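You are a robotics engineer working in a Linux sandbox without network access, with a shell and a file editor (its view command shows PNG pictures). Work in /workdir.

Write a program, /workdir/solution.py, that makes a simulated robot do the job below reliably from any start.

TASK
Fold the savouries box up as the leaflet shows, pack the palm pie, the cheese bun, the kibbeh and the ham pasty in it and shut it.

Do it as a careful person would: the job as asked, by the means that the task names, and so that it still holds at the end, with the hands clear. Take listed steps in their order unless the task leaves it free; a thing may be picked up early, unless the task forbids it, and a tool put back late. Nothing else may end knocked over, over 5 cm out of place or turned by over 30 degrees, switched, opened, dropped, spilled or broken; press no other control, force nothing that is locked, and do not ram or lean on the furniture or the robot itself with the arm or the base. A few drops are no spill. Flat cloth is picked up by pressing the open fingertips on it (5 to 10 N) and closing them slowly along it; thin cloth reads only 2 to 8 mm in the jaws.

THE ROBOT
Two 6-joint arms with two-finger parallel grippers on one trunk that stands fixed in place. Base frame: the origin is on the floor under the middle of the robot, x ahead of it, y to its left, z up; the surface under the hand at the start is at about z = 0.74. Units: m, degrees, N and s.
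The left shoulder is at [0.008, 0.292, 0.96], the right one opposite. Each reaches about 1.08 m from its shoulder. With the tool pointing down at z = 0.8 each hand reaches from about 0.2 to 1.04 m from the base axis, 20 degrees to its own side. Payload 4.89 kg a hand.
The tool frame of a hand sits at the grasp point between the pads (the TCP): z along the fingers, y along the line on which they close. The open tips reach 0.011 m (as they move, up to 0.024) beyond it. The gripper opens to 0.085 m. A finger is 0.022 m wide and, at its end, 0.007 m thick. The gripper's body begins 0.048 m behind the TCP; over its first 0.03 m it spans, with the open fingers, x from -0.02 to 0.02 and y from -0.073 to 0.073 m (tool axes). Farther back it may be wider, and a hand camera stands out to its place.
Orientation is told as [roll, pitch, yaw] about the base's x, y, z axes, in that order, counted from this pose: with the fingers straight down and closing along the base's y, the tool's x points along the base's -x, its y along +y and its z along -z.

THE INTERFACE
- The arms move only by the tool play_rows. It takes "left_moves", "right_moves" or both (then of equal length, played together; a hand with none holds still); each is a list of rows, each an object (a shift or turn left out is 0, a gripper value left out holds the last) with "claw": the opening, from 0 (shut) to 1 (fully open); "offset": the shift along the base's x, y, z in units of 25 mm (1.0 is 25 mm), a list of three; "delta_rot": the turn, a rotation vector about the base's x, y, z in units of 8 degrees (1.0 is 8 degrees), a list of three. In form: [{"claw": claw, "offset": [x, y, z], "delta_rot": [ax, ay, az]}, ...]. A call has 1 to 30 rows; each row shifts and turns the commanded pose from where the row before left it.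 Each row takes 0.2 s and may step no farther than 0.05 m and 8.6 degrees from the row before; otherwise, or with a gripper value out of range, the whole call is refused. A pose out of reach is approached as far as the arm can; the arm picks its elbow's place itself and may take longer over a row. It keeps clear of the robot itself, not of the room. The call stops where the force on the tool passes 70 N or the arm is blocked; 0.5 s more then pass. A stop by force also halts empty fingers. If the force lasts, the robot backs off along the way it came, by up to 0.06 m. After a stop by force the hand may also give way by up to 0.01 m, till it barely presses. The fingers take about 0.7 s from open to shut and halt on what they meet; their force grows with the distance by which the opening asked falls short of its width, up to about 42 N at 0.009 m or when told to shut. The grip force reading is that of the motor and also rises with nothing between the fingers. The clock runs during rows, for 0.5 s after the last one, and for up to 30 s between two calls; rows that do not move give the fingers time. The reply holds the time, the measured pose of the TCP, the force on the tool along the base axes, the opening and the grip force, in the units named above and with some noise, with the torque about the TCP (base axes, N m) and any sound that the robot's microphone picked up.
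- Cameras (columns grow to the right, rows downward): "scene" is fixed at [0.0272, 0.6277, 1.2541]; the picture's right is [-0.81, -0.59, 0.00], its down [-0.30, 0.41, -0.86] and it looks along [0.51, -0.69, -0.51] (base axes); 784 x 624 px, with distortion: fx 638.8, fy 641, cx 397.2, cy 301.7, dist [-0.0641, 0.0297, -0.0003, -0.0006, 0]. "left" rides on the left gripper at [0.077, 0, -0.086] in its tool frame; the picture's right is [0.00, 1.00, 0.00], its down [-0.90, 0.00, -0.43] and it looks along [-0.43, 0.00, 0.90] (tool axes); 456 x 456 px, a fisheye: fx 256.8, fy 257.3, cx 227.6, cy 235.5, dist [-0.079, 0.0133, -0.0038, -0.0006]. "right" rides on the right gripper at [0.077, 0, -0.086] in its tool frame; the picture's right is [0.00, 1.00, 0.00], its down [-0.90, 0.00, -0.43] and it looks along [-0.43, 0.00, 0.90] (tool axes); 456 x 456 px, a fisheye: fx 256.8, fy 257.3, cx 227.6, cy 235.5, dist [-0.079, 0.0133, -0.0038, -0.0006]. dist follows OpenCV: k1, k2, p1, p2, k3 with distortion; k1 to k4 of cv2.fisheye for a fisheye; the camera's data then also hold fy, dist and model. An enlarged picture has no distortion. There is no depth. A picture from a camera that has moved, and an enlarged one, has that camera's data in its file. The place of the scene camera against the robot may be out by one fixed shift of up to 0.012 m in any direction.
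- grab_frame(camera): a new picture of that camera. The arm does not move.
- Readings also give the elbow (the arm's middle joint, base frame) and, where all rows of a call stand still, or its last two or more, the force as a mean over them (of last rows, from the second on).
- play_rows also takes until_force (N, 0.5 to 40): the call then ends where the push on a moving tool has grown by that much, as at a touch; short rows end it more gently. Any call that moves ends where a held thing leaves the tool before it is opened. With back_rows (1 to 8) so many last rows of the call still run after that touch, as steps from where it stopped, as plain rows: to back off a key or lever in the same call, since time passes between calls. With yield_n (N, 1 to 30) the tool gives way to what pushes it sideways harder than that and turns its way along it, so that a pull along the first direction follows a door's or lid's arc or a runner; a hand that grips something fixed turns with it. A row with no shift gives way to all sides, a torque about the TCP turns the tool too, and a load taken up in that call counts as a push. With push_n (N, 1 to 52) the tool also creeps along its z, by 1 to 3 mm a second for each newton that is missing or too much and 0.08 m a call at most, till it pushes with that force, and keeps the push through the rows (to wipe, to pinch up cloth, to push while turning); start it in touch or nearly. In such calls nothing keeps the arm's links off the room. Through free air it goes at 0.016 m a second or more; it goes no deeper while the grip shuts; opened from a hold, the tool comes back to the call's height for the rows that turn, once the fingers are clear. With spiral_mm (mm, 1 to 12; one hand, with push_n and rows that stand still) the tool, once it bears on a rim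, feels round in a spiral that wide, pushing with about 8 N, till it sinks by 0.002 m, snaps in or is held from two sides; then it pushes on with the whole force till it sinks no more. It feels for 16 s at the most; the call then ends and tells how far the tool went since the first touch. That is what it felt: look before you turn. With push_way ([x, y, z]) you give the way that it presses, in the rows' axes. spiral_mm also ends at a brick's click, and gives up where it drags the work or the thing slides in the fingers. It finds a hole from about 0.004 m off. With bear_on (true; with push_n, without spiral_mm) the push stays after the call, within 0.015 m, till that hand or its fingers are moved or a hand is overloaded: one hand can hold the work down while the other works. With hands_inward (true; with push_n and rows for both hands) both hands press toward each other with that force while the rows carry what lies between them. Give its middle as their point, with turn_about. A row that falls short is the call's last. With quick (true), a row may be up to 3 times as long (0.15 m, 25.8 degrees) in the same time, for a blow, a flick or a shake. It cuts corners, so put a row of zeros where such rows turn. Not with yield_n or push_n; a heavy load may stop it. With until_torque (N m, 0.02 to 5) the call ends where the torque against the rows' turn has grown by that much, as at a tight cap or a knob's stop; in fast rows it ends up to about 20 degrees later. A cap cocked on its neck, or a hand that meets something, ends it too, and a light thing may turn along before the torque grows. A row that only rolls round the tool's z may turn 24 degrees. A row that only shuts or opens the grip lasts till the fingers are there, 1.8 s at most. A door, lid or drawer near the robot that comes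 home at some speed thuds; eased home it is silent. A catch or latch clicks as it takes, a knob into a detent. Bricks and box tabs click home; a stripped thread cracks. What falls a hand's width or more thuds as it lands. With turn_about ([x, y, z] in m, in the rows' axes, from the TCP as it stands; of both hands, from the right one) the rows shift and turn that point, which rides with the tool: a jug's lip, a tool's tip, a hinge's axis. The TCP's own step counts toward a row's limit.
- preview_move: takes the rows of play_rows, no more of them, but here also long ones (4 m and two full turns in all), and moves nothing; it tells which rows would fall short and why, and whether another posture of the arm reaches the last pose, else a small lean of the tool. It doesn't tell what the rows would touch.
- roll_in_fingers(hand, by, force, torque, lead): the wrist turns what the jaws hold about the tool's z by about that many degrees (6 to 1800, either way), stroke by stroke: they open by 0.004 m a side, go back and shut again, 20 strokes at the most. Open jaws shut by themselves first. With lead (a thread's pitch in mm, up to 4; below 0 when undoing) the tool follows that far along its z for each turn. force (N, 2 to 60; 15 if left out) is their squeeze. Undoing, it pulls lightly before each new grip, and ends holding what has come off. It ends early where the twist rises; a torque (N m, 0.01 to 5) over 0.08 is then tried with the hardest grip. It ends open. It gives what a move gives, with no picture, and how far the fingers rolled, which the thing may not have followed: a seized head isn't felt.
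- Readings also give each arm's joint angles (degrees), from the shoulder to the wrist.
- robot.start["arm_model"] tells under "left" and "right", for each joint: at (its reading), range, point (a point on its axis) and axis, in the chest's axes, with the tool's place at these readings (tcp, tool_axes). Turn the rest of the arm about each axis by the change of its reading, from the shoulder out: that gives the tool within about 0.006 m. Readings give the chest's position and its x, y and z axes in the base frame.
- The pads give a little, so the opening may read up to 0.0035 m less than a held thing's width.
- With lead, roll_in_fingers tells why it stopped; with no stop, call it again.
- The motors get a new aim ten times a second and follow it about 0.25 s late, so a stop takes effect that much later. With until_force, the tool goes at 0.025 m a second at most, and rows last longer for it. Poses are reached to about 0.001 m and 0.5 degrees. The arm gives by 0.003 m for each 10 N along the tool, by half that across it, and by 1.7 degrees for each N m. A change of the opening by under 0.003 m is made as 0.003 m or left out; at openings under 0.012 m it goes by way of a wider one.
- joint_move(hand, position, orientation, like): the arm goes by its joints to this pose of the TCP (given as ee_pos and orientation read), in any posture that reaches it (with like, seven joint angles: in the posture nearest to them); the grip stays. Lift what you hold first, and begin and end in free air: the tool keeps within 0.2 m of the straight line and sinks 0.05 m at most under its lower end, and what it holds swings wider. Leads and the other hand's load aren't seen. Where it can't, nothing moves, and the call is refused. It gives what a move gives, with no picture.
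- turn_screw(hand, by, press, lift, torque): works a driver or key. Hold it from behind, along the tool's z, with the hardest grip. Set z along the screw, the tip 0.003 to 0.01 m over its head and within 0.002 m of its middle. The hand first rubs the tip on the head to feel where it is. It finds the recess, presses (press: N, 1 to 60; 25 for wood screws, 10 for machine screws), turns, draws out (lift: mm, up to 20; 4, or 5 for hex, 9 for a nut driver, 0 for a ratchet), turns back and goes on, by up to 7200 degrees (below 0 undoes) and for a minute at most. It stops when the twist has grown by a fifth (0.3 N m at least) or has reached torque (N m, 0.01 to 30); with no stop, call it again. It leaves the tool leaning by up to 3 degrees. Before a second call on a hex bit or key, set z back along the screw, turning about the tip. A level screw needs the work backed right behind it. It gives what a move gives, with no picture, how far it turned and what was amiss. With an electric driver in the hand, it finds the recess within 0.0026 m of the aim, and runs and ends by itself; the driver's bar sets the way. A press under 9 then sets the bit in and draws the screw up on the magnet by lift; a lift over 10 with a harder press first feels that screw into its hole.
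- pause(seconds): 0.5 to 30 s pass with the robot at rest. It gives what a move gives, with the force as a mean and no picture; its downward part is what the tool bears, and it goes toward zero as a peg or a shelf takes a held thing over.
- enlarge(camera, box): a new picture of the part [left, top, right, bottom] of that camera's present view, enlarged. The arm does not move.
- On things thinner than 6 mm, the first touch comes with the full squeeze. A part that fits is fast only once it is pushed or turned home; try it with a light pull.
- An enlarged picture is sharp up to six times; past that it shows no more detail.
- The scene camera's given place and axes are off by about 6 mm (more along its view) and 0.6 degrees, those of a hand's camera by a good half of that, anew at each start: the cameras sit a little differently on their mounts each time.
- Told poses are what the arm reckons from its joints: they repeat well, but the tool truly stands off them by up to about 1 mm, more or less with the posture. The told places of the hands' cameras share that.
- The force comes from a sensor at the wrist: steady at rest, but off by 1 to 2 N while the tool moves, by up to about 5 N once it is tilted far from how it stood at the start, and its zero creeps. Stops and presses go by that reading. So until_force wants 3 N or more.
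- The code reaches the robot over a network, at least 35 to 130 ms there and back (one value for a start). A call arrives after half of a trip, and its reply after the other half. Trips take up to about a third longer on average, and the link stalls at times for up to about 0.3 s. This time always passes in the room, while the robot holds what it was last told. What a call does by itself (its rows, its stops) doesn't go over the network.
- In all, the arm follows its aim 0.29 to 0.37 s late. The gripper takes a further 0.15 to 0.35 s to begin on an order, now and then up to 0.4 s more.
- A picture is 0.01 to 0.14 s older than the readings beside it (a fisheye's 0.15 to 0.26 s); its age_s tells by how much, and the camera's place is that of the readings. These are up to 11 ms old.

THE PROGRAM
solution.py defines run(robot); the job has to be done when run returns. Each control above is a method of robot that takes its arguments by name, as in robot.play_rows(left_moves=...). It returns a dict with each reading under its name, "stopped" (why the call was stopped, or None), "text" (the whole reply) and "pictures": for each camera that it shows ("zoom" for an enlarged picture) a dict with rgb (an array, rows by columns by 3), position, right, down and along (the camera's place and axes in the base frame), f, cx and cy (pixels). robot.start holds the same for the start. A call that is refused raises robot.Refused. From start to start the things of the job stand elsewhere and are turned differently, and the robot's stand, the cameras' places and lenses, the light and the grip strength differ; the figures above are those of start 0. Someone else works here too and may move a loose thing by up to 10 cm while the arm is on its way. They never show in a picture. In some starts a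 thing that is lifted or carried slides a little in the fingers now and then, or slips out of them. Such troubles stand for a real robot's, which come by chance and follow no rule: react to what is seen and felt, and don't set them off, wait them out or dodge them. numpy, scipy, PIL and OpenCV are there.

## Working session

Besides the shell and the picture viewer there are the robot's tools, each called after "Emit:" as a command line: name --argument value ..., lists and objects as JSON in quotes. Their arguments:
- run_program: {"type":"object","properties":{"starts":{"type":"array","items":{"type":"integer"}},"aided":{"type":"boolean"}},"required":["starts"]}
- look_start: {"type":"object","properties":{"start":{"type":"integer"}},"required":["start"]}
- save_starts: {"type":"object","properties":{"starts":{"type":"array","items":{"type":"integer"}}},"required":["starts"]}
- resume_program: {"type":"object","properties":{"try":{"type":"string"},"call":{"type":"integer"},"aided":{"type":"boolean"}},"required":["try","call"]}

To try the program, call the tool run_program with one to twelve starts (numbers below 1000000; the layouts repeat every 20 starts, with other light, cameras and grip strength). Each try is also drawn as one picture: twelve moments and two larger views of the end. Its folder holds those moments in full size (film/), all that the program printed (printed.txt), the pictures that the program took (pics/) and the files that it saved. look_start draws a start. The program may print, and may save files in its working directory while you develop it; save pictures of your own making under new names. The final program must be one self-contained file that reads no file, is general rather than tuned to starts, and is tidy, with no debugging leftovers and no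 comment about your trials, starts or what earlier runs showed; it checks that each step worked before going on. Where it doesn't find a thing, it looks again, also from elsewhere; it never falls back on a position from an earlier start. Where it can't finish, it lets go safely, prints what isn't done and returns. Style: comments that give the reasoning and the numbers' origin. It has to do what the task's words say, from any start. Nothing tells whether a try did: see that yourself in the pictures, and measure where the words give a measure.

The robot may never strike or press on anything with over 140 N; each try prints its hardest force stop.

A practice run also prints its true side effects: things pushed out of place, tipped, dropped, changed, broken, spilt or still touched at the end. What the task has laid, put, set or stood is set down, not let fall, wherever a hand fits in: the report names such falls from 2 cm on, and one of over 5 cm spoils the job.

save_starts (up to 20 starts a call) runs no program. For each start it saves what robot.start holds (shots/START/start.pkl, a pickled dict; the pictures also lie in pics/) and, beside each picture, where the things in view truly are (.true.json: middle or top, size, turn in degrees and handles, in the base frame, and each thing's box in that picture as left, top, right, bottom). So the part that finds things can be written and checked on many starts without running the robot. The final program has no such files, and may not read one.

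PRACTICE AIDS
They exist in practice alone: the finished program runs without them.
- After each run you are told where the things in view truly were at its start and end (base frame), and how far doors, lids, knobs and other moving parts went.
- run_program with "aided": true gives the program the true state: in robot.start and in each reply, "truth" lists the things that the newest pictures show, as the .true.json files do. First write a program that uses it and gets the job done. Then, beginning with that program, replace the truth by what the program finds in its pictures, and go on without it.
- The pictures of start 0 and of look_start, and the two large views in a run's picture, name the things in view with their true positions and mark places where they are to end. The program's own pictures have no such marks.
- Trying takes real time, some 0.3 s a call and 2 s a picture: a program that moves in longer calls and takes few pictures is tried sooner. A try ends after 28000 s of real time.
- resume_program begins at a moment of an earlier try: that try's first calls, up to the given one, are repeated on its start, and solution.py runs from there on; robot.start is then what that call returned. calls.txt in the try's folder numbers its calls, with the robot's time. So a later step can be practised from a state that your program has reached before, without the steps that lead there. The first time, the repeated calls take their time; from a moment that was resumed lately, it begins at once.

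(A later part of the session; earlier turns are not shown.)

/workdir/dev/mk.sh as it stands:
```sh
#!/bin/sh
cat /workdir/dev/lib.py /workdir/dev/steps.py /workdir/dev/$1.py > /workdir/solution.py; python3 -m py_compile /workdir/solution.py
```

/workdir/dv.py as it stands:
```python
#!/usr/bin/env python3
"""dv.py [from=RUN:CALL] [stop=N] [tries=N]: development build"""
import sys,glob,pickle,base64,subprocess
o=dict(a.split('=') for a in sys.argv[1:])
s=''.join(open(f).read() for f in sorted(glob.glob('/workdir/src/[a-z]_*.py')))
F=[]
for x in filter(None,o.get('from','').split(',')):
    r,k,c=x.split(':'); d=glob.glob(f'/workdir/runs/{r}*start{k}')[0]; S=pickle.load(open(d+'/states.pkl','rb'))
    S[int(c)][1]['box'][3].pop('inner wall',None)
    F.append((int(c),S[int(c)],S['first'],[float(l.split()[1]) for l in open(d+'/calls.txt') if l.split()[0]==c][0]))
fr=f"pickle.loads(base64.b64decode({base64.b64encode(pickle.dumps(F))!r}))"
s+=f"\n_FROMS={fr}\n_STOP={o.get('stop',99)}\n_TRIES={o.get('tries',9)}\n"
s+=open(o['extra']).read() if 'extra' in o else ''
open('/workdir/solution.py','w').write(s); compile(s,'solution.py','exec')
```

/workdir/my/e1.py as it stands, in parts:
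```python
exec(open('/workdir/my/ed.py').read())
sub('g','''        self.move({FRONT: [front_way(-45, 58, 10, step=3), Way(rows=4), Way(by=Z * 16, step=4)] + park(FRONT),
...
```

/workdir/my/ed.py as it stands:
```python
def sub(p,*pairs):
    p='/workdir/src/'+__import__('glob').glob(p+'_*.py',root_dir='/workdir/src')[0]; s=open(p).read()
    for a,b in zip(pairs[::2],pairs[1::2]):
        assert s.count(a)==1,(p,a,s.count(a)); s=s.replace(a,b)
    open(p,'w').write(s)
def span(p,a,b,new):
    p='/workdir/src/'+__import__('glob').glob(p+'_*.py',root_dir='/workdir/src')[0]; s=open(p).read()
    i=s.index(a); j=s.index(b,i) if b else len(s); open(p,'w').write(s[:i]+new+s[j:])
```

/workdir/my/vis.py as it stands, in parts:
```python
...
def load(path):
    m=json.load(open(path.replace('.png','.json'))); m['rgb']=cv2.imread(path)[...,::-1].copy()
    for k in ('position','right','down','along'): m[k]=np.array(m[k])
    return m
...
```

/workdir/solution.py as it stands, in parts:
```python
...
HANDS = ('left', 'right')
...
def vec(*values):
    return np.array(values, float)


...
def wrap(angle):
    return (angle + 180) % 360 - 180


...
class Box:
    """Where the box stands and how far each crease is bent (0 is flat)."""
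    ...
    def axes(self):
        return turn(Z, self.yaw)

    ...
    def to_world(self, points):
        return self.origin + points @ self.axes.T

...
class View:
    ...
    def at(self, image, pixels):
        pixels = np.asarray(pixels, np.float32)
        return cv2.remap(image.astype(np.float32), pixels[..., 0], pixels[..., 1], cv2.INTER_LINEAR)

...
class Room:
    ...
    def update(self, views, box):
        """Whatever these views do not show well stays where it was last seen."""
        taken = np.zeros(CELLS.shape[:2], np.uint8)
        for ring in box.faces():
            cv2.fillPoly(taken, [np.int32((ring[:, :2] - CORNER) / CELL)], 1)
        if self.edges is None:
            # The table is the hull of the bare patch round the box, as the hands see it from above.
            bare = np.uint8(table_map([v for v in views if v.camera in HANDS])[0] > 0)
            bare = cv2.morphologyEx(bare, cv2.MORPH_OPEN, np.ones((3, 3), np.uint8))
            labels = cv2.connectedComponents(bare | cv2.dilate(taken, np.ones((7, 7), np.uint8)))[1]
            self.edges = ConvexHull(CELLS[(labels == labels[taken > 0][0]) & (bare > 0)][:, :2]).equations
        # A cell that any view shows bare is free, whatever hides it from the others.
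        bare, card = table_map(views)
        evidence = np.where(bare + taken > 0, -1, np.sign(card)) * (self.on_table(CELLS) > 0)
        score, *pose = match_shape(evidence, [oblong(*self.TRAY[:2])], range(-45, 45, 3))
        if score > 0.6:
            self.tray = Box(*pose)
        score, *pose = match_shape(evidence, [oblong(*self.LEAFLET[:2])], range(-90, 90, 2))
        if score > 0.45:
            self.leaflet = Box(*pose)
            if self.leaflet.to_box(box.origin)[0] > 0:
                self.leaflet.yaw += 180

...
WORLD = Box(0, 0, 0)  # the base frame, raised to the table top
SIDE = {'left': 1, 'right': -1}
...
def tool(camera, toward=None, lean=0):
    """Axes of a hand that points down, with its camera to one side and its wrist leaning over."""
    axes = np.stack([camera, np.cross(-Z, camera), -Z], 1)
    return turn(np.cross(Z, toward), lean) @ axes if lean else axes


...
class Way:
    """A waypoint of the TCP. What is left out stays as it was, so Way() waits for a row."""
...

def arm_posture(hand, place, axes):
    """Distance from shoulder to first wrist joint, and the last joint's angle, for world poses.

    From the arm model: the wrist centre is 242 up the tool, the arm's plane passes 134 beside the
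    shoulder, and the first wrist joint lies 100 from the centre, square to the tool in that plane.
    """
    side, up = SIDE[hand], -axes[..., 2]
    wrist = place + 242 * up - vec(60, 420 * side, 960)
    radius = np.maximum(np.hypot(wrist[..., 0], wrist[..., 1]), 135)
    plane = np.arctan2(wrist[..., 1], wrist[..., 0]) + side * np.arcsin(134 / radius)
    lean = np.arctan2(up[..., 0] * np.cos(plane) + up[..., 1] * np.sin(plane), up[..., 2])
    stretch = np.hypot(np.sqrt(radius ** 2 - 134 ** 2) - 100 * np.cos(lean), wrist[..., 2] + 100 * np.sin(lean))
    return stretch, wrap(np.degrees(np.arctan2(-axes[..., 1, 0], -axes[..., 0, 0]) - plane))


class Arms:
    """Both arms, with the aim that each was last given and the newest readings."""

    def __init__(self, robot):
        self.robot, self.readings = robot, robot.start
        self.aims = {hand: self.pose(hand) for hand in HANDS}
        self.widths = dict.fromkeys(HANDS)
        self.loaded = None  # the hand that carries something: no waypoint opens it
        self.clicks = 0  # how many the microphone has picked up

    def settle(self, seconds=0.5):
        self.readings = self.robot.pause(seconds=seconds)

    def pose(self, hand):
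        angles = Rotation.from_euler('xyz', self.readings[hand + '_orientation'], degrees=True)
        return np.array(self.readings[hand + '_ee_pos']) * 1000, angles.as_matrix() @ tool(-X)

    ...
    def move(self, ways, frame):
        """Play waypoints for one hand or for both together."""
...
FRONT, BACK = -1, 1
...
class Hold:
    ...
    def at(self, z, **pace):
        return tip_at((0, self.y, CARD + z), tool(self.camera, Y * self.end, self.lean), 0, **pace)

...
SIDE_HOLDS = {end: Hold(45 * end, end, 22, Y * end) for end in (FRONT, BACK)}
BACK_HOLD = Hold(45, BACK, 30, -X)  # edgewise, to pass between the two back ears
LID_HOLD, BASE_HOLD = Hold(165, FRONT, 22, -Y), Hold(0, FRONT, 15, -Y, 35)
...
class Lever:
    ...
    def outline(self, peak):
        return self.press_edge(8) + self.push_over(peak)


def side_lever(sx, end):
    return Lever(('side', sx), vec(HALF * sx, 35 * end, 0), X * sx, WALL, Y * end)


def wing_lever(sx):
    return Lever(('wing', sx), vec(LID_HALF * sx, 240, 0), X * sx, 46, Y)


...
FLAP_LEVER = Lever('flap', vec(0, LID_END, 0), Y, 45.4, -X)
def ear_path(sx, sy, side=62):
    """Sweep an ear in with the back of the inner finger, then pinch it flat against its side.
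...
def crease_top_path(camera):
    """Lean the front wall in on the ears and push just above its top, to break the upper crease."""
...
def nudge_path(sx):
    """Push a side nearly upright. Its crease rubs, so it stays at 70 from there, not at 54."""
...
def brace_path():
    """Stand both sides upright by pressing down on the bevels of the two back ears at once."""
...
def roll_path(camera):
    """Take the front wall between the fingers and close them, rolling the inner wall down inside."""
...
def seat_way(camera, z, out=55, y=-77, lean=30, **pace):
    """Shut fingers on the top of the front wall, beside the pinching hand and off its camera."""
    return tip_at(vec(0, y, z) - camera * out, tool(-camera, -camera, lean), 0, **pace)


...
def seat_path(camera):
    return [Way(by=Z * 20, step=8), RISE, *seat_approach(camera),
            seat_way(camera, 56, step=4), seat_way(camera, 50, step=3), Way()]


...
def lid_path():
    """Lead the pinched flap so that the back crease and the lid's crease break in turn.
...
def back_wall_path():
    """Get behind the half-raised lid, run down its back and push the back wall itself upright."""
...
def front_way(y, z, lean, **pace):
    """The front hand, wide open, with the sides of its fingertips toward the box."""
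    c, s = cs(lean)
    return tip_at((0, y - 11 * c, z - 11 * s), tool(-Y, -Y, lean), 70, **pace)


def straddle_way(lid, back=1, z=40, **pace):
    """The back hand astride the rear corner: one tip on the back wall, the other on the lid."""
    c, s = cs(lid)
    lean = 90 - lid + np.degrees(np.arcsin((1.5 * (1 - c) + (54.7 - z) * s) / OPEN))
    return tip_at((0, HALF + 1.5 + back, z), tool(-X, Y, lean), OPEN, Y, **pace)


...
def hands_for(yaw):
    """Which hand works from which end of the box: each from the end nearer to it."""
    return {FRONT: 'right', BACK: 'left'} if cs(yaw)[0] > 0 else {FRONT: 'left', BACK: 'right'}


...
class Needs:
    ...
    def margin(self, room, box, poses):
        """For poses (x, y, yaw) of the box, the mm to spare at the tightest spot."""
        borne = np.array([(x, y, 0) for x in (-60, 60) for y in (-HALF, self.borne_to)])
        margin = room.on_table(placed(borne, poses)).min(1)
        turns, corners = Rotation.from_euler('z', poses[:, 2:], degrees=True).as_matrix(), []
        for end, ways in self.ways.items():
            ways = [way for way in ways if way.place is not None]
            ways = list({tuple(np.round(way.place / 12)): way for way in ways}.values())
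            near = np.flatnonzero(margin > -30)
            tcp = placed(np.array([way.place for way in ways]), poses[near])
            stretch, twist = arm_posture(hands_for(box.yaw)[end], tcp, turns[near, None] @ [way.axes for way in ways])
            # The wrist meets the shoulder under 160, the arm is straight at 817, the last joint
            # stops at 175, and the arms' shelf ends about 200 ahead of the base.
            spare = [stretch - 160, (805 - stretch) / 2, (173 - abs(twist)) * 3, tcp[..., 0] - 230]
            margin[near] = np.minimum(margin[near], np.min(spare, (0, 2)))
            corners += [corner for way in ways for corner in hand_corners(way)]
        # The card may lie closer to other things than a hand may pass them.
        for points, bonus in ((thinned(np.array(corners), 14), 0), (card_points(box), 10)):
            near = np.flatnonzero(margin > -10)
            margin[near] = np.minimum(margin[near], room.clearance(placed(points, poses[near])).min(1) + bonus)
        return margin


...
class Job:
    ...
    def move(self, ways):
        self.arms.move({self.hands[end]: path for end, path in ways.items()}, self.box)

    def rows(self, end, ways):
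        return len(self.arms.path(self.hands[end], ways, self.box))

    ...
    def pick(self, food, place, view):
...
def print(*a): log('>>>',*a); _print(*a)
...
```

View /workdir/my/sheet.png

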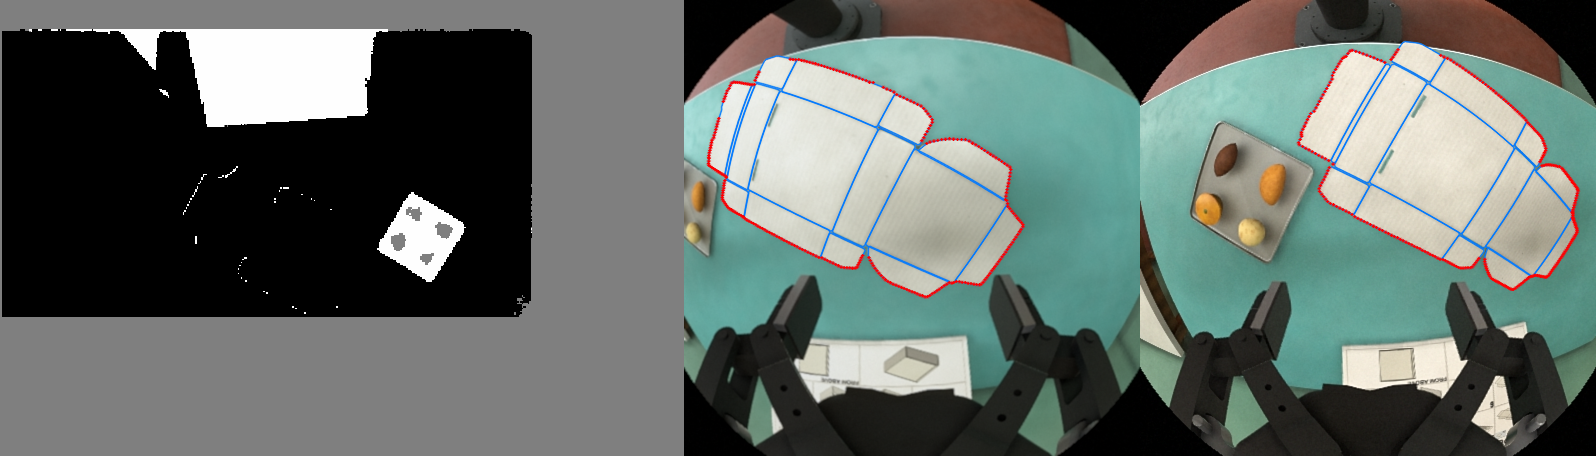

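```bash
cd /workdir && python3 - <<'E'
exec(open('/workdir/my/ed.py').read())
sub('c',"        if score > 0.45:\n","        if score > 0.3:  # it may reach over the table's far edge\n")
span('d',"def arm_posture(","class Arms:",'''def arm_posture(hand, place, axes):
    """For world poses of a hand: the arm's stretch, its last joint's angle, and points along it.

    From the arm model: the wrist centre is 242 up the tool. The forearm's plane passes 134 outside
    it, through the arm's base. The first wrist joint lies in that plane, 100 from the centre and
    square to the tool. The stretch is its distance from the shoulder; the links are 425 and 392.
    """
    side, up = SIDE[hand], -axes[..., 2]
    base = vec(60, 420 * side, 960)
    centre = place + 242 * up
    x, y, _ = np.moveaxis(centre - base, -1, 0)
    plane = np.arctan2(y, x) + side * np.arcsin(134 / np.maximum(np.hypot(x, y), 135))
    ahead = np.stack([np.cos(plane), np.sin(plane), 0 * plane], -1)
    outward = np.cross(Z, ahead) * side
    link = np.cross(outward * side, -up)
    second = centre + 100 * link / np.linalg.norm(link, axis=-1, keepdims=True)
    first = second + 134 * outward
    stretch = np.linalg.norm(first - base, axis=-1)
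    way = (first - base) / stretch[..., None]
    share = np.clip((425 ** 2 + stretch ** 2 - 392 ** 2) / (2 * 425 * stretch), -1, 1)[..., None]
    elbow = base + 425 * (way * share + np.cross(way, outward * side) * np.sqrt(1 - share ** 2))
    points = [place + 100 * up, place + 170 * up, centre, (centre + second) / 2, second, (second + first) / 2,
              first, first + (elbow - first) / 4, (first + elbow) / 2, elbow, elbow - 131 * outward]
    twist = wrap(np.degrees(np.arctan2(-axes[..., 1, 0], -axes[..., 0, 0]) - plane))
    return stretch, twist, np.stack(points, -2)


''')
sub('f',"stretch, twist = arm_posture","stretch, twist, _ = arm_posture")
sub('g',"stretch, twist = arm_posture","stretch, twist, _ = arm_posture")
E
cat > my/x2.py <<'E'
def run(robot):
    rng=np.random.default_rng(1); arms=Arms(robot); out=[]
    for h in HANDS: print(h,arm_posture(h,*arms.pose(h))[2][[2,4,6,9,10]], robot.start[h+'_elbow'])
    arms.move({h:[Way(vec(500,300*s,300),tool(-X),0)] for h,s in SIDE.items()},WORLD)
    def pairs():
        c=X*rng.choice([-1,1]); sx=rng.choice([-1,1]); pick=lambda W:(lambda V:V[rng.integers(len(V))])([w for w in W if w.place is not None])
        return {'seat':(roll_path(c)[-2],pick(seat_path(c))),'seat2':(roll_path(c)[-2],seat_way(c,60)),'roll':(pick(roll_path(c)),brace_path()[-2]),'top':(pick(crease_top_path(c)),BACK_HOLD.at(0)),
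          'nudge':(pick(nudge_path(sx)),BACK_HOLD.at(0)),'sideB':(SIDE_HOLDS[FRONT].at(0),pick(side_lever(sx,BACK).outline(156))),'sideF':(pick(side_lever(sx,FRONT).outline(156)),SIDE_HOLDS[BACK].at(0)),
          'earB':(SIDE_HOLDS[FRONT].at(0),pick(ear_path(sx,1))),'earF':(pick(ear_path(sx,-1)),BACK_HOLD.at(0)),'wing':(LID_HOLD.at(0),pick(wing_lever(sx).outline(176))),
          'flap':(LID_HOLD.at(0),pick(FLAP_LEVER.outline(100))),'lid':(BASE_HOLD.at(0),pick(lid_path()+back_wall_path())),'shut':(front_way(-45,61,10),straddle_way(86,5))}
    while len(out)<420:
        box=Box(rng.uniform(380,620),rng.uniform(-100,420),rng.uniform(-60,60)+180*(rng.random()<.3)); H=hands_for(box.yaw)
        P=pairs(); name=rng.choice(list(P)); W=dict(zip((FRONT,BACK),P[name])); A={}; ok=True
        for e,w in W.items():
            st,tw,A[e]=arm_posture(H[e],box.to_world(w.place),box.axes@w.axes); ok&=175<st<790 and abs(tw)<168 and box.to_world(w.place)[0]>240
        D=np.linalg.norm(A[FRONT][:,None]-A[BACK][None],axis=-1); D[:2,:2]=999
        if not ok or not 60<D.min()<150: continue
        moves={}
        for e,w in W.items():
            h=H[e]; path=arms.path(h,[replace(w,place=w.place+vec(0,0,20)+box.axes.T@vec(0,110*SIDE[h],0),rows=1,step=999),],box)
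            path=[path[len(path)//3],path[2*len(path)//3],path[-1],(box.to_world(w.place),box.axes@w.axes,w.width)]
            p,a=arms.aims[h]; rows=moves[h+'_moves']=[]
            for q,b,wd in path:
                rows.append({'offset':list((q-p)/25),'delta_rot':list(np.degrees(Rotation.from_matrix(b@a.T).as_rotvec())/8),'claw':min(1,w.width/85.3)}); p,a=q,b
        try: t=robot.preview_move(**moves)['text']
        except robot.Refused as r: t='REFUSED '+str(r)
        out.append((name,(box.x,box.y,box.yaw),D,t,{e:(w.place,w.axes,w.width) for e,w in W.items()}))
    pickle.dump(out,open('prev.pkl','wb'))
E
./dv.py extra=my/x2.py; sed -i 's/^    for h in HANDS: print(/    for h in HANDS: log(/' solution.py
```

```text
(no output)
```

Emit:
run_program --starts '[2]'

```text
start 2: the program crashed; ended at 0 s after 0 calls; force stops 0; side effects: none; picture: runs/054_start2/film.png
truly, at the start (base frame, m): savouries box middle [0.436, 0.221, 0.741], turned -7.0 degrees; palm pie middle [0.511, -0.176, 0.758], turned 117.0 degrees; savouries box inside top [0.436, 0.223, 0.743], turned -7.0 degrees; cheese bun middle [0.474, -0.101, 0.758], turned 117.0 degrees; kibbeh middle [0.436, -0.214, 0.758], turned -163.0 degrees; ham pasty middle [0.399, -0.139, 0.755], turned -143.0 degrees; savouries box leaflet middle [0.743, 0.182, 0.873], turned -92.0 degrees; savouries box right front ear middle [0.531, 0.101, 0.741], turned to -0.0 degrees (shut 90.0, open 0.0); savouries box right side middle [0.544, 0.208, 0.741], turned to -0.0 degrees (shut 90.0, open 0.0); small baking tray middle [0.455, -0.157, 0.744], turned 117.0 degrees; savouries box front wall middle [0.423, 0.113, 0.741], turned to -0.0 degrees (shut 90.0, open 0.0); savouries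 box wall top middle [0.42, 0.084, 0.741], turned to -0.0 degrees (shut 90.0, open 0.0); savouries box right back ear middle [0.556, 0.315, 0.741], turned to 0.0 degrees (shut 90.0, open 0.0); savouries box inner wall middle [0.416, 0.055, 0.741], turned to -0.0 degrees (shut 90.0, open 0.0); savouries box back wall middle [0.449, 0.328, 0.741], turned to -0.0 degrees (shut 90.0, open 0.0); savouries box left front ear middle [0.316, 0.127, 0.741], turned to -0.0 degrees (shut 90.0, open 0.0)
truly, at the end (base frame, m): savouries box middle [0.436, 0.221, 0.741], turned -7.0 degrees; palm pie middle [0.511, -0.176, 0.758], turned 117.0 degrees; savouries box inside top [0.436, 0.223, 0.743], turned -7.0 degrees; cheese bun middle [0.474, -0.101, 0.758], turned 117.0 degrees; kibbeh middle [0.436, -0.214, 0.758], turned -163.0 degrees; ham pasty middle [0.399, -0.139, 0.755], turned -143.0 degrees; savouries box leaflet middle [0.743, 0.182, 0.873], turned -92.0 degrees; savouries box right front ear middle [0.531, 0.101, 0.741], turned to -0.0 degrees (shut 90.0, open 0.0); savouries box right side middle [0.544, 0.208, 0.741], turned to -0.0 degrees (shut 90.0, open 0.0); small baking tray middle [0.455, -0.157, 0.744], turned 117.0 degrees; savouries box front wall middle [0.423, 0.113, 0.741], turned to -0.0 degrees (shut 90.0, open 0.0); savouries box wall top middle [0.42, 0.084, 0.741], turned to -0.0 degrees (shut 90.0, open 0.0); savouries box right back ear middle [0.556, 0.315, 0.741], turned to 0.0 degrees (shut 90.0, open 0.0); savouries box inner wall middle [0.416, 0.055, 0.741], turned to -0.0 degrees (shut 90.0, open 0.0); savouries box back wall middle [0.449, 0.328, 0.741], turned to -0.0 degrees (shut 90.0, open 0.0); savouries box left front ear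 middle [0.316, 0.127, 0.741], turned to -0.0 degrees (shut 90.0, open 0.0)
truly, parts that move: savouries box right front ear turns from 90 (shut) to 0 (open) degrees: -0 at the start, -0 to -0 on the way, -0 at the end; savouries box right side turns from 90 (shut) to 0 (open) degrees: -0 at the start, -0 to -0 on the way, -0 at the end; savouries box front wall turns from 90 (shut) to 0 (open) degrees: -0 at the start, -0 to -0 on the way, -0 at the end; savouries box wall top turns from 90 (shut) to 0 (open) degrees: -0 at the start, -0 to -0 on the way, -0 at the end; savouries box right back ear turns from 90 (shut) to 0 (open) degrees: 0 at the start, 0 to 0 on the way, 0 at the end; savouries box inner wall turns from 90 (shut) to 0 (open) degrees: -0 at the start, -0 to -0 on the way, -0 at the end; savouries box back wall turns from 90 (shut) to 0 (open) degrees: -0 at the start, -0 to -0 on the way, -0 at the end; savouries box left front ear turns from 90 (shut) to 0 (open) degrees: -0 at the start, -0 to -0 on the way, -0 at the end
Traceback (most recent call last):
  File "solution.py", line 1846, in run
    arms.move({h:[Way(vec(500,300*s,300),tool(-X),0)] for h,s in SIDE.items()},WORLD)
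    ~~~~~~~~~^^^^^^^^^^^^^^^^^^^^^^^^^^^^^^^^^^^^^^^^^^^^^^^^^^^^^^^^^^^^^^^^^^^^^^^^
  File "solution.py", line 1753, in _move
    job=_J[0]; spy=s.robot; tag=_where()
        ~~^^^
IndexError: list index out of range
```

```bash
cd /workdir && cat runs/054_start2/log.txt | head -20; python3 - <<'E'
import pickle,collections,re
O=pickle.load(open('runs/054_start2/prev.pkl','rb'))
print(O[0][3][:600]); 
C=collections.Counter(re.sub(r'[0-9.]+','N',o[3])[:170] for o in O)
for t,n in C.most_common(8): print(n,repr(t))
E
```

```text
left [[ 581.4  142.8 1261.7]
 [ 484.8  168.5 1261.7]
 [ 519.2  298.  1261.7]
 [ 156.   394.5 1373.2]
 [ 122.3  267.9 1373.2]] [0.154, 0.3881, 1.373]
right [[ 581.6 -300.3 1230.4]
 [ 481.6 -297.5 1230.4]
 [ 478.  -431.5 1230.4]
 [ 116.3 -421.5 1381.3]
 [ 119.9 -290.6 1381.3]] [0.1172, -0.4149, 1.3809]Traceback (most recent call last):
  File "<stdin>", line 2, in <module>
FileNotFoundError: [Errno 2] No such file or directory: 'runs/054_start2/prev.pkl'
```

```bash
cd /workdir && wc -l src/* && cat mk.sh dv.py && ls my
```

```text
   41 src/a_head.py
  117 src/b_box.py
  363 src/c_vision.py
  170 src/d_arms.py
  292 src/e_paths.py
  126 src/f_plan.py
  578 src/g_job.py
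  151 src/z_trace.py
 1838 total
#!/bin/sh
cd /workdir; : > solution.py; for n in "$@"; do cat src/$n*.py >> solution.py; done; python3 -m py_compile solution.py
#!/usr/bin/env python3
"""dv.py [from=RUN:CALL] [stop=N] [tries=N]: development build"""
import sys,glob,pickle,base64,subprocess
o=dict(a.split('=') for a in sys.argv[1:])
s=''.join(open(f).read() for f in sorted(glob.glob('/workdir/src/[a-z]_*.py')))
F=[]
for x in filter(None,o.get('from','').split(',')):
    r,k,c=x.split(':'); d=glob.glob(f'/workdir/runs/{r}*start{k}')[0]; S=pickle.load(open(d+'/states.pkl','rb'))
    S[int(c)][1]['box'][3].pop('inner wall',None)
    F.append((int(c),S[int(c)],S['first'],[float(l.split()[1]) for l in open(d+'/calls.txt') if l.split()[0]==c][0]))
fr=f"pickle.loads(base64.b64decode({base64.b64encode(pickle.dumps(F))!r}))"
s+=f"\n_FROMS={fr}\n_STOP={o.get('stop',99)}\n_TRIES={o.get('tries',9)}\n"
s+=open(o['extra']).read() if 'extra' in o else ''
open('/workdir/solution.py','w').write(s); compile(s,'solution.py','exec')
avg.npy
col.py
dump.py
e1.py
ed.py
env.py
geom.py
grip.png
hands.py
lay.png
lay.py
leaf.png
pack.py
rect.png
rooms.pkl
scenes.png
scenes0.png
scenes1.png
sheet.png
sheet.py
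t1.py
t10.py
t11.py
t12.py
t2.py
t3.py
t4.py
t5.py
t6.py
t7.py
t8.py
t9.py
vis.py
x1.py
x2.py
```

```bash
cd /workdir && cat src/a_head* src/b_box* src/d_arms*
```

```text
"""Fold the savouries box, pack the four savouries in it and shut it.

Lengths are in mm, angles in degrees and forces in N. Work on the box is given in the box frame:
its origin is on the table under the middle of the base, +y points to the lid and +z up.
"""
import re
from contextlib import suppress
from dataclasses import dataclass, field, replace

import cv2
import numpy as np
from scipy.ndimage import maximum_filter1d
from scipy.spatial import ConvexHull
from scipy.spatial.transform import Rotation

X, Y, Z = np.eye(3)
TABLE = 740.0  # height of the table top, from the task
HANDS = ('left', 'right')


class Trouble(Exception):
    """A step did not go as it should."""


def vec(*values):
    return np.array(values, float)


def cs(angle):
    return np.cos(np.radians(angle)), np.sin(np.radians(angle))


def turn(axis, angle):
    """Matrix of a turn about a unit axis."""
    return Rotation.from_rotvec(axis * np.radians(angle)).as_matrix()


def wrap(angle):
    return (angle + 180) % 360 - 180


# ----------------------------------------------------------------------------------------------
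# The box: stiff panels joined by creases. Sizes are measured on pictures of the flat blank.
# ----------------------------------------------------------------------------------------------

CARD = 3.0  # thickness; the creases bend about the middle of it
HALF = 81.6  # from the middle of the base to the crease of each wall
WALL = 53.4  # from that crease to the top of a wall
EAR = 78.4  # y of the creases between the sides and their ears
LID_HALF, LID_START, LID_END = 77.0, 134.8, 288.0


@dataclass
class Panel:
    parent: str
    crease: np.ndarray  # a point on its crease
    out: np.ndarray  # the way it points from there when flat
    outline: np.ndarray


def make_panels():
    def panel(parent, crease, out, outline):
        return Panel(parent, vec(*crease, CARD / 2), out, np.array(outline, float))

    def both(half):
        return half + [(-x, y) for x, y in reversed(half)]

    tab = [(28, -193.5), (28, -196.3), (61.5, -196.3), (61.5, -193.5)]
    panels = {
        'base': panel('', (0, 0), Y, both([(HALF, -HALF), (HALF, HALF)])),
        'front wall': panel('base', (0, -HALF), -Y, both([(83, -134.6), (83, -HALF)])),
        'wall top': panel('front wall', (0, -134.6), -Y, both([(79.3, -141.5), (79.3, -134.6)])),
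        'inner wall': panel('wall top', (0, -141.5), -Y, both(tab + [(76.5, -193.5), (79.3, -141.5)])),
        'back wall': panel('base', (0, HALF), Y, both([(83, HALF), (83, LID_START)])),
        'lid': panel('back wall', (0, LID_START), Y, both([(78.5, LID_START), (78.5, LID_END)])),
        'flap': panel('lid', (0, LID_END), Y, both([(73, LID_END), (61.3, 333.4)])),
    }
    side = [(HALF, -EAR), (135, -EAR), (135, EAR), (HALF, EAR)]
    ear = [(85, EAR), (133.3, EAR), (133.3, 118), (123, 138.7), (85, 138.7)]
    wing = [(77, 140), (94, 146.6), (110.7, 166.5), (123, 190.3), (123, 263.3), (77, 282)]
    for sx in (-1, 1):
        panels['side', sx] = panel('base', (HALF * sx, 0), X * sx, side * vec(sx, 1))
        panels['wing', sx] = panel('lid', (LID_HALF * sx, 0), X * sx, wing * vec(sx, 1))
        for sy in (-1, 1):
            panels['ear', sx, sy] = panel(('side', sx), (0, EAR * sy), Y * sy, ear * vec(sx, sy))
    return panels


PANELS = make_panels()


def rim(outline, pitch):
    """Evenly spread points along a polygon, with the outward normal at each (both in 3-D)."""
    following = np.roll(outline, -1, 0)
    sense = np.sign(np.sum(outline[:, 0] * following[:, 1] - outline[:, 1] * following[:, 0]))
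    points, normals = [], []
    for a, b in zip(outline, following):
        length = np.linalg.norm(b - a)
        count = max(1, round(length / pitch))
        points += [vec(*(a + (b - a) * (i + 0.5) / count), 0) for i in range(count)]
        normals += [vec(b[1] - a[1], a[0] - b[0], 0) * sense / length] * count
    return np.array(points), np.array(normals)


RIMS = {name: rim(panel.outline, 5) for name, panel in PANELS.items()}


@dataclass
class Box:
    """Where the box stands and how far each crease is bent (0 is flat)."""
    x: float
    y: float
    yaw: float
    bend: dict = field(default_factory=dict)

    @property
    def axes(self):
        return turn(Z, self.yaw)

    @property
    def origin(self):
        return vec(self.x, self.y, TABLE)

    def to_world(self, points):
        return self.origin + points @ self.axes.T

    def to_box(self, points):
        return (points - self.origin) @ self.axes

    def bent(self, bends):
        return replace(self, bend={**self.bend, **bends})

    def frames(self):
        """For each panel, the turn and shift that take its flat shape to where it is now."""
        frames = {'': (self.axes, self.origin)}
        for name, panel in PANELS.items():
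            axes, shift = frames[panel.parent]
            # The two creases of the wall top are too close to be told apart: they share one value.
            angle = self.bend.get('wall top' if name == 'inner wall' else name)
            if angle:
                fold = turn(np.cross(panel.out, Z), angle)
                axes, shift = axes @ fold, shift + axes @ (panel.crease - fold @ panel.crease)
            frames[name] = axes, shift
        return frames

    def rims(self, names):
        """Points round both faces of these panels, and for each a point 1 mm further round."""
        frames = self.frames()
        return np.hstack([np.stack([RIMS[name][0] + Z * z, RIMS[name][0] + Z * z + np.cross(Z, RIMS[name][1])])
                          @ frames[name][0].T + frames[name][1] for name in names for z in (0, CARD)])

    def faces(self):
        """Both faces of every panel, as rings of points close enough to follow a lens's curve."""
        frames = self.frames()
        return [(RIMS[name][0] + Z * z) @ frames[name][0].T + frames[name][1]
                for name in PANELS for z in (0, CARD)]


# ----------------------------------------------------------------------------------------------
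# Moving: waypoints for the fingertips, played as rows.
# ----------------------------------------------------------------------------------------------

OPEN = 85.0
GIVE = 0.35  # mm that an arm gives for each newton, as measured at the fingertips
WORLD = Box(0, 0, 0)  # the base frame, raised to the table top
SIDE = {'left': 1, 'right': -1}


def tip_depth(width):
    """How far the fingertips reach past the TCP: they swing on links of 57 mm as they open."""
    return np.sqrt(57.15 ** 2 - (width / 2 - 5.5) ** 2) - 32.7


def tool(camera, toward=None, lean=0):
    """Axes of a hand that points down, with its camera to one side and its wrist leaning over."""
    axes = np.stack([camera, np.cross(-Z, camera), -Z], 1)
    return turn(np.cross(Z, toward), lean) @ axes if lean else axes


@dataclass
class Way:
    """A waypoint of the TCP. What is left out stays as it was, so Way() waits for a row."""
    place: np.ndarray = None
    axes: np.ndarray = None
    width: float = None
    by: np.ndarray = None  # a shift from the waypoint before
    above: float = None  # rise to at least this height
    rows: int = 1  # take at least so many rows (of 0.2 s)
    step: float = 45.0  # and go at most so far in one


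def tip_offset(axes, width, finger):
    side = 0 if finger is None else np.sign(finger @ axes[:, 1])
    return axes @ vec(0, side * width / 2, tip_depth(width))


def tip_at(point, axes, width, finger=None, **pace):
    """Put the tip of the pad on the side `finger` at a point; with no finger, the middle of both."""
    return Way(np.array(point, float) - tip_offset(axes, width, finger), axes, width, **pace)


def arm_posture(hand, place, axes):
    """For world poses of a hand: the arm's stretch, its last joint's angle, and points along it.

    From the arm model: the wrist centre is 242 up the tool. The forearm's plane passes 134 outside
    it, through the arm's base. The first wrist joint lies in that plane, 100 from the centre and
    square to the tool. The stretch is its distance from the shoulder; the links are 425 and 392.
    """
    side, up = SIDE[hand], -axes[..., 2]
    base = vec(60, 420 * side, 960)
    centre = place + 242 * up
    x, y, _ = np.moveaxis(centre - base, -1, 0)
    plane = np.arctan2(y, x) + side * np.arcsin(134 / np.maximum(np.hypot(x, y), 135))
    ahead = np.stack([np.cos(plane), np.sin(plane), 0 * plane], -1)
    outward = np.cross(Z, ahead) * side
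    link = np.cross(outward * side, -up)
    second = centre + 100 * link / np.linalg.norm(link, axis=-1, keepdims=True)
    first = second + 134 * outward
    stretch = np.linalg.norm(first - base, axis=-1)
    way = (first - base) / stretch[..., None]
    share = np.clip((425 ** 2 + stretch ** 2 - 392 ** 2) / (2 * 425 * stretch), -1, 1)[..., None]
    elbow = base + 425 * (way * share + np.cross(way, outward * side) * np.sqrt(1 - share ** 2))
    points = [place + 100 * up, place + 170 * up, centre, (centre + second) / 2, second, (second + first) / 2,
              first, first + (elbow - first) / 4, (first + elbow) / 2, elbow, elbow - 131 * outward]
    twist = wrap(np.degrees(np.arctan2(-axes[..., 1, 0], -axes[..., 0, 0]) - plane))
    return stretch, twist, np.stack(points, -2)


class Arms:
    """Both arms, with the aim that each was last given and the newest readings."""

    def __init__(self, robot):
        self.robot, self.readings = robot, robot.start
        self.aims = {hand: self.pose(hand) for hand in HANDS}
        self.widths = dict.fromkeys(HANDS)
        self.loaded = None  # the hand that carries something: no waypoint opens it
        self.clicks = 0  # how many the microphone has picked up

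    def settle(self, seconds=0.5):
        self.readings = self.robot.pause(seconds=seconds)

    def pose(self, hand):
        angles = Rotation.from_euler('xyz', self.readings[hand + '_orientation'], degrees=True)
        return np.array(self.readings[hand + '_ee_pos']) * 1000, angles.as_matrix() @ tool(-X)

    def opening(self, hand):
        return self.readings[hand + '_gripper_width'] * 1000

    def squeeze(self, hand):
        return self.readings[hand + '_finger_force']

    def force(self, hand, frame):
        return np.array(self.readings[hand + '_force']) @ frame.axes

    def tip(self, hand, frame, finger=None):
        place, axes = self.pose(hand)
        return frame.to_box(place) + tip_offset(frame.axes.T @ axes, self.opening(hand), finger)

    def path(self, hand, ways, frame):
        """The aim (place, axes, width) for each row along the waypoints."""
        (place, axes), width, path = self.aims[hand], self.widths[hand], []
        for way in ways:
            goal = place.copy() if way.place is None else frame.to_world(way.place)
            if way.by is not None:
                goal += frame.axes @ way.by
            if way.above is not None:
                goal[2] = max(goal[2], TABLE + way.above)
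            goal_axes = axes if way.axes is None else frame.axes @ way.axes
            if way.width is not None and hand != self.loaded:
                width = way.width
            # Of the two ways round, take the one that keeps the last joint within its range.
            spin = wrap(np.degrees(np.angle((goal_axes[:2, 0] @ (1, 1j)) / (axes[:2, 0] @ (1, 1j)))))
            twist = arm_posture(hand, goal, goal_axes)[1] - arm_posture(hand, place, axes)[1]
            spin += 360 * round((twist - spin) / 360)
            tilt = Rotation.from_matrix((turn(Z, spin) @ axes).T @ goal_axes).as_rotvec()
            degrees = abs(spin) + np.degrees(np.linalg.norm(tilt))
            rows = int(np.ceil(max(way.rows, np.linalg.norm(goal - place) / way.step, degrees / 8.4) - 1e-6))
            for share in np.arange(1, rows + 1) / rows:
                between = turn(Z, spin * share) @ axes @ Rotation.from_rotvec(tilt * share).as_matrix()
                path.append((place + (goal - place) * share, between, width))
            place, axes = goal, goal_axes
        return path

    def play(self, paths, **options):
        """One call of play_rows."""
        moves, kept = {}, (dict(self.aims), dict(self.widths))
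        for hand, path in paths.items():
            rows = moves[hand + '_moves'] = []
            for place, axes, width in path:
                before, before_axes = self.aims[hand]
                change = Rotation.from_matrix(axes @ before_axes.T).as_rotvec()
                rows.append({'offset': list((place - before) / 25), 'delta_rot': list(np.degrees(change) / 8)})
                if width is not None and width != self.widths[hand]:
                    rows[-1]['claw'] = min(1.0, width / 85.3)
                self.aims[hand], self.widths[hand] = (place, axes), width
        try:
            self.readings = self.robot.play_rows(**moves, **options)
        except self.robot.Refused as refusal:
            self.aims, self.widths = kept
            raise Trouble(f'the robot refused a move ({refusal})') from refusal
        self.clicks += self.readings['text'].count('click')
        if self.readings['stopped'] or 'out of reach' in self.readings['text']:
            self.forget_aims()

    def forget_aims(self):
        """After a stop the robot goes on from where the hands are, not from where they were sent."""
        self.aims = {hand: self.pose(hand) for hand in HANDS}
        self.widths = dict.fromkeys(HANDS)

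    def move(self, ways, frame):
        """Play waypoints for one hand or for both together."""
        paths = {hand: self.path(hand, ways.get(hand) or [Way()], frame) for hand in HANDS}
        length = max(map(len, paths.values()))
        paths = {hand: path + path[-1:] * (length - len(path)) for hand, path in paths.items()}
        done, restarts = 0, 0
        while done < length:
            self.play({hand: path[done:done + 30] for hand, path in paths.items()})
            text = self.readings['text']
            if 'held thing left' in text and not self.loaded and restarts < 6:
                # Card that springs off the fingers counts as that too. The caller checks the result.
                done += int(re.search(r'in row (\d+)', text).group(1)) - 1
                restarts += 1
            elif self.readings['stopped'] or 'out of reach' in text:
                raise Trouble(f"a move fell short ({self.readings['stopped'] or 'out of reach'})")
            else:
                done += 30
```

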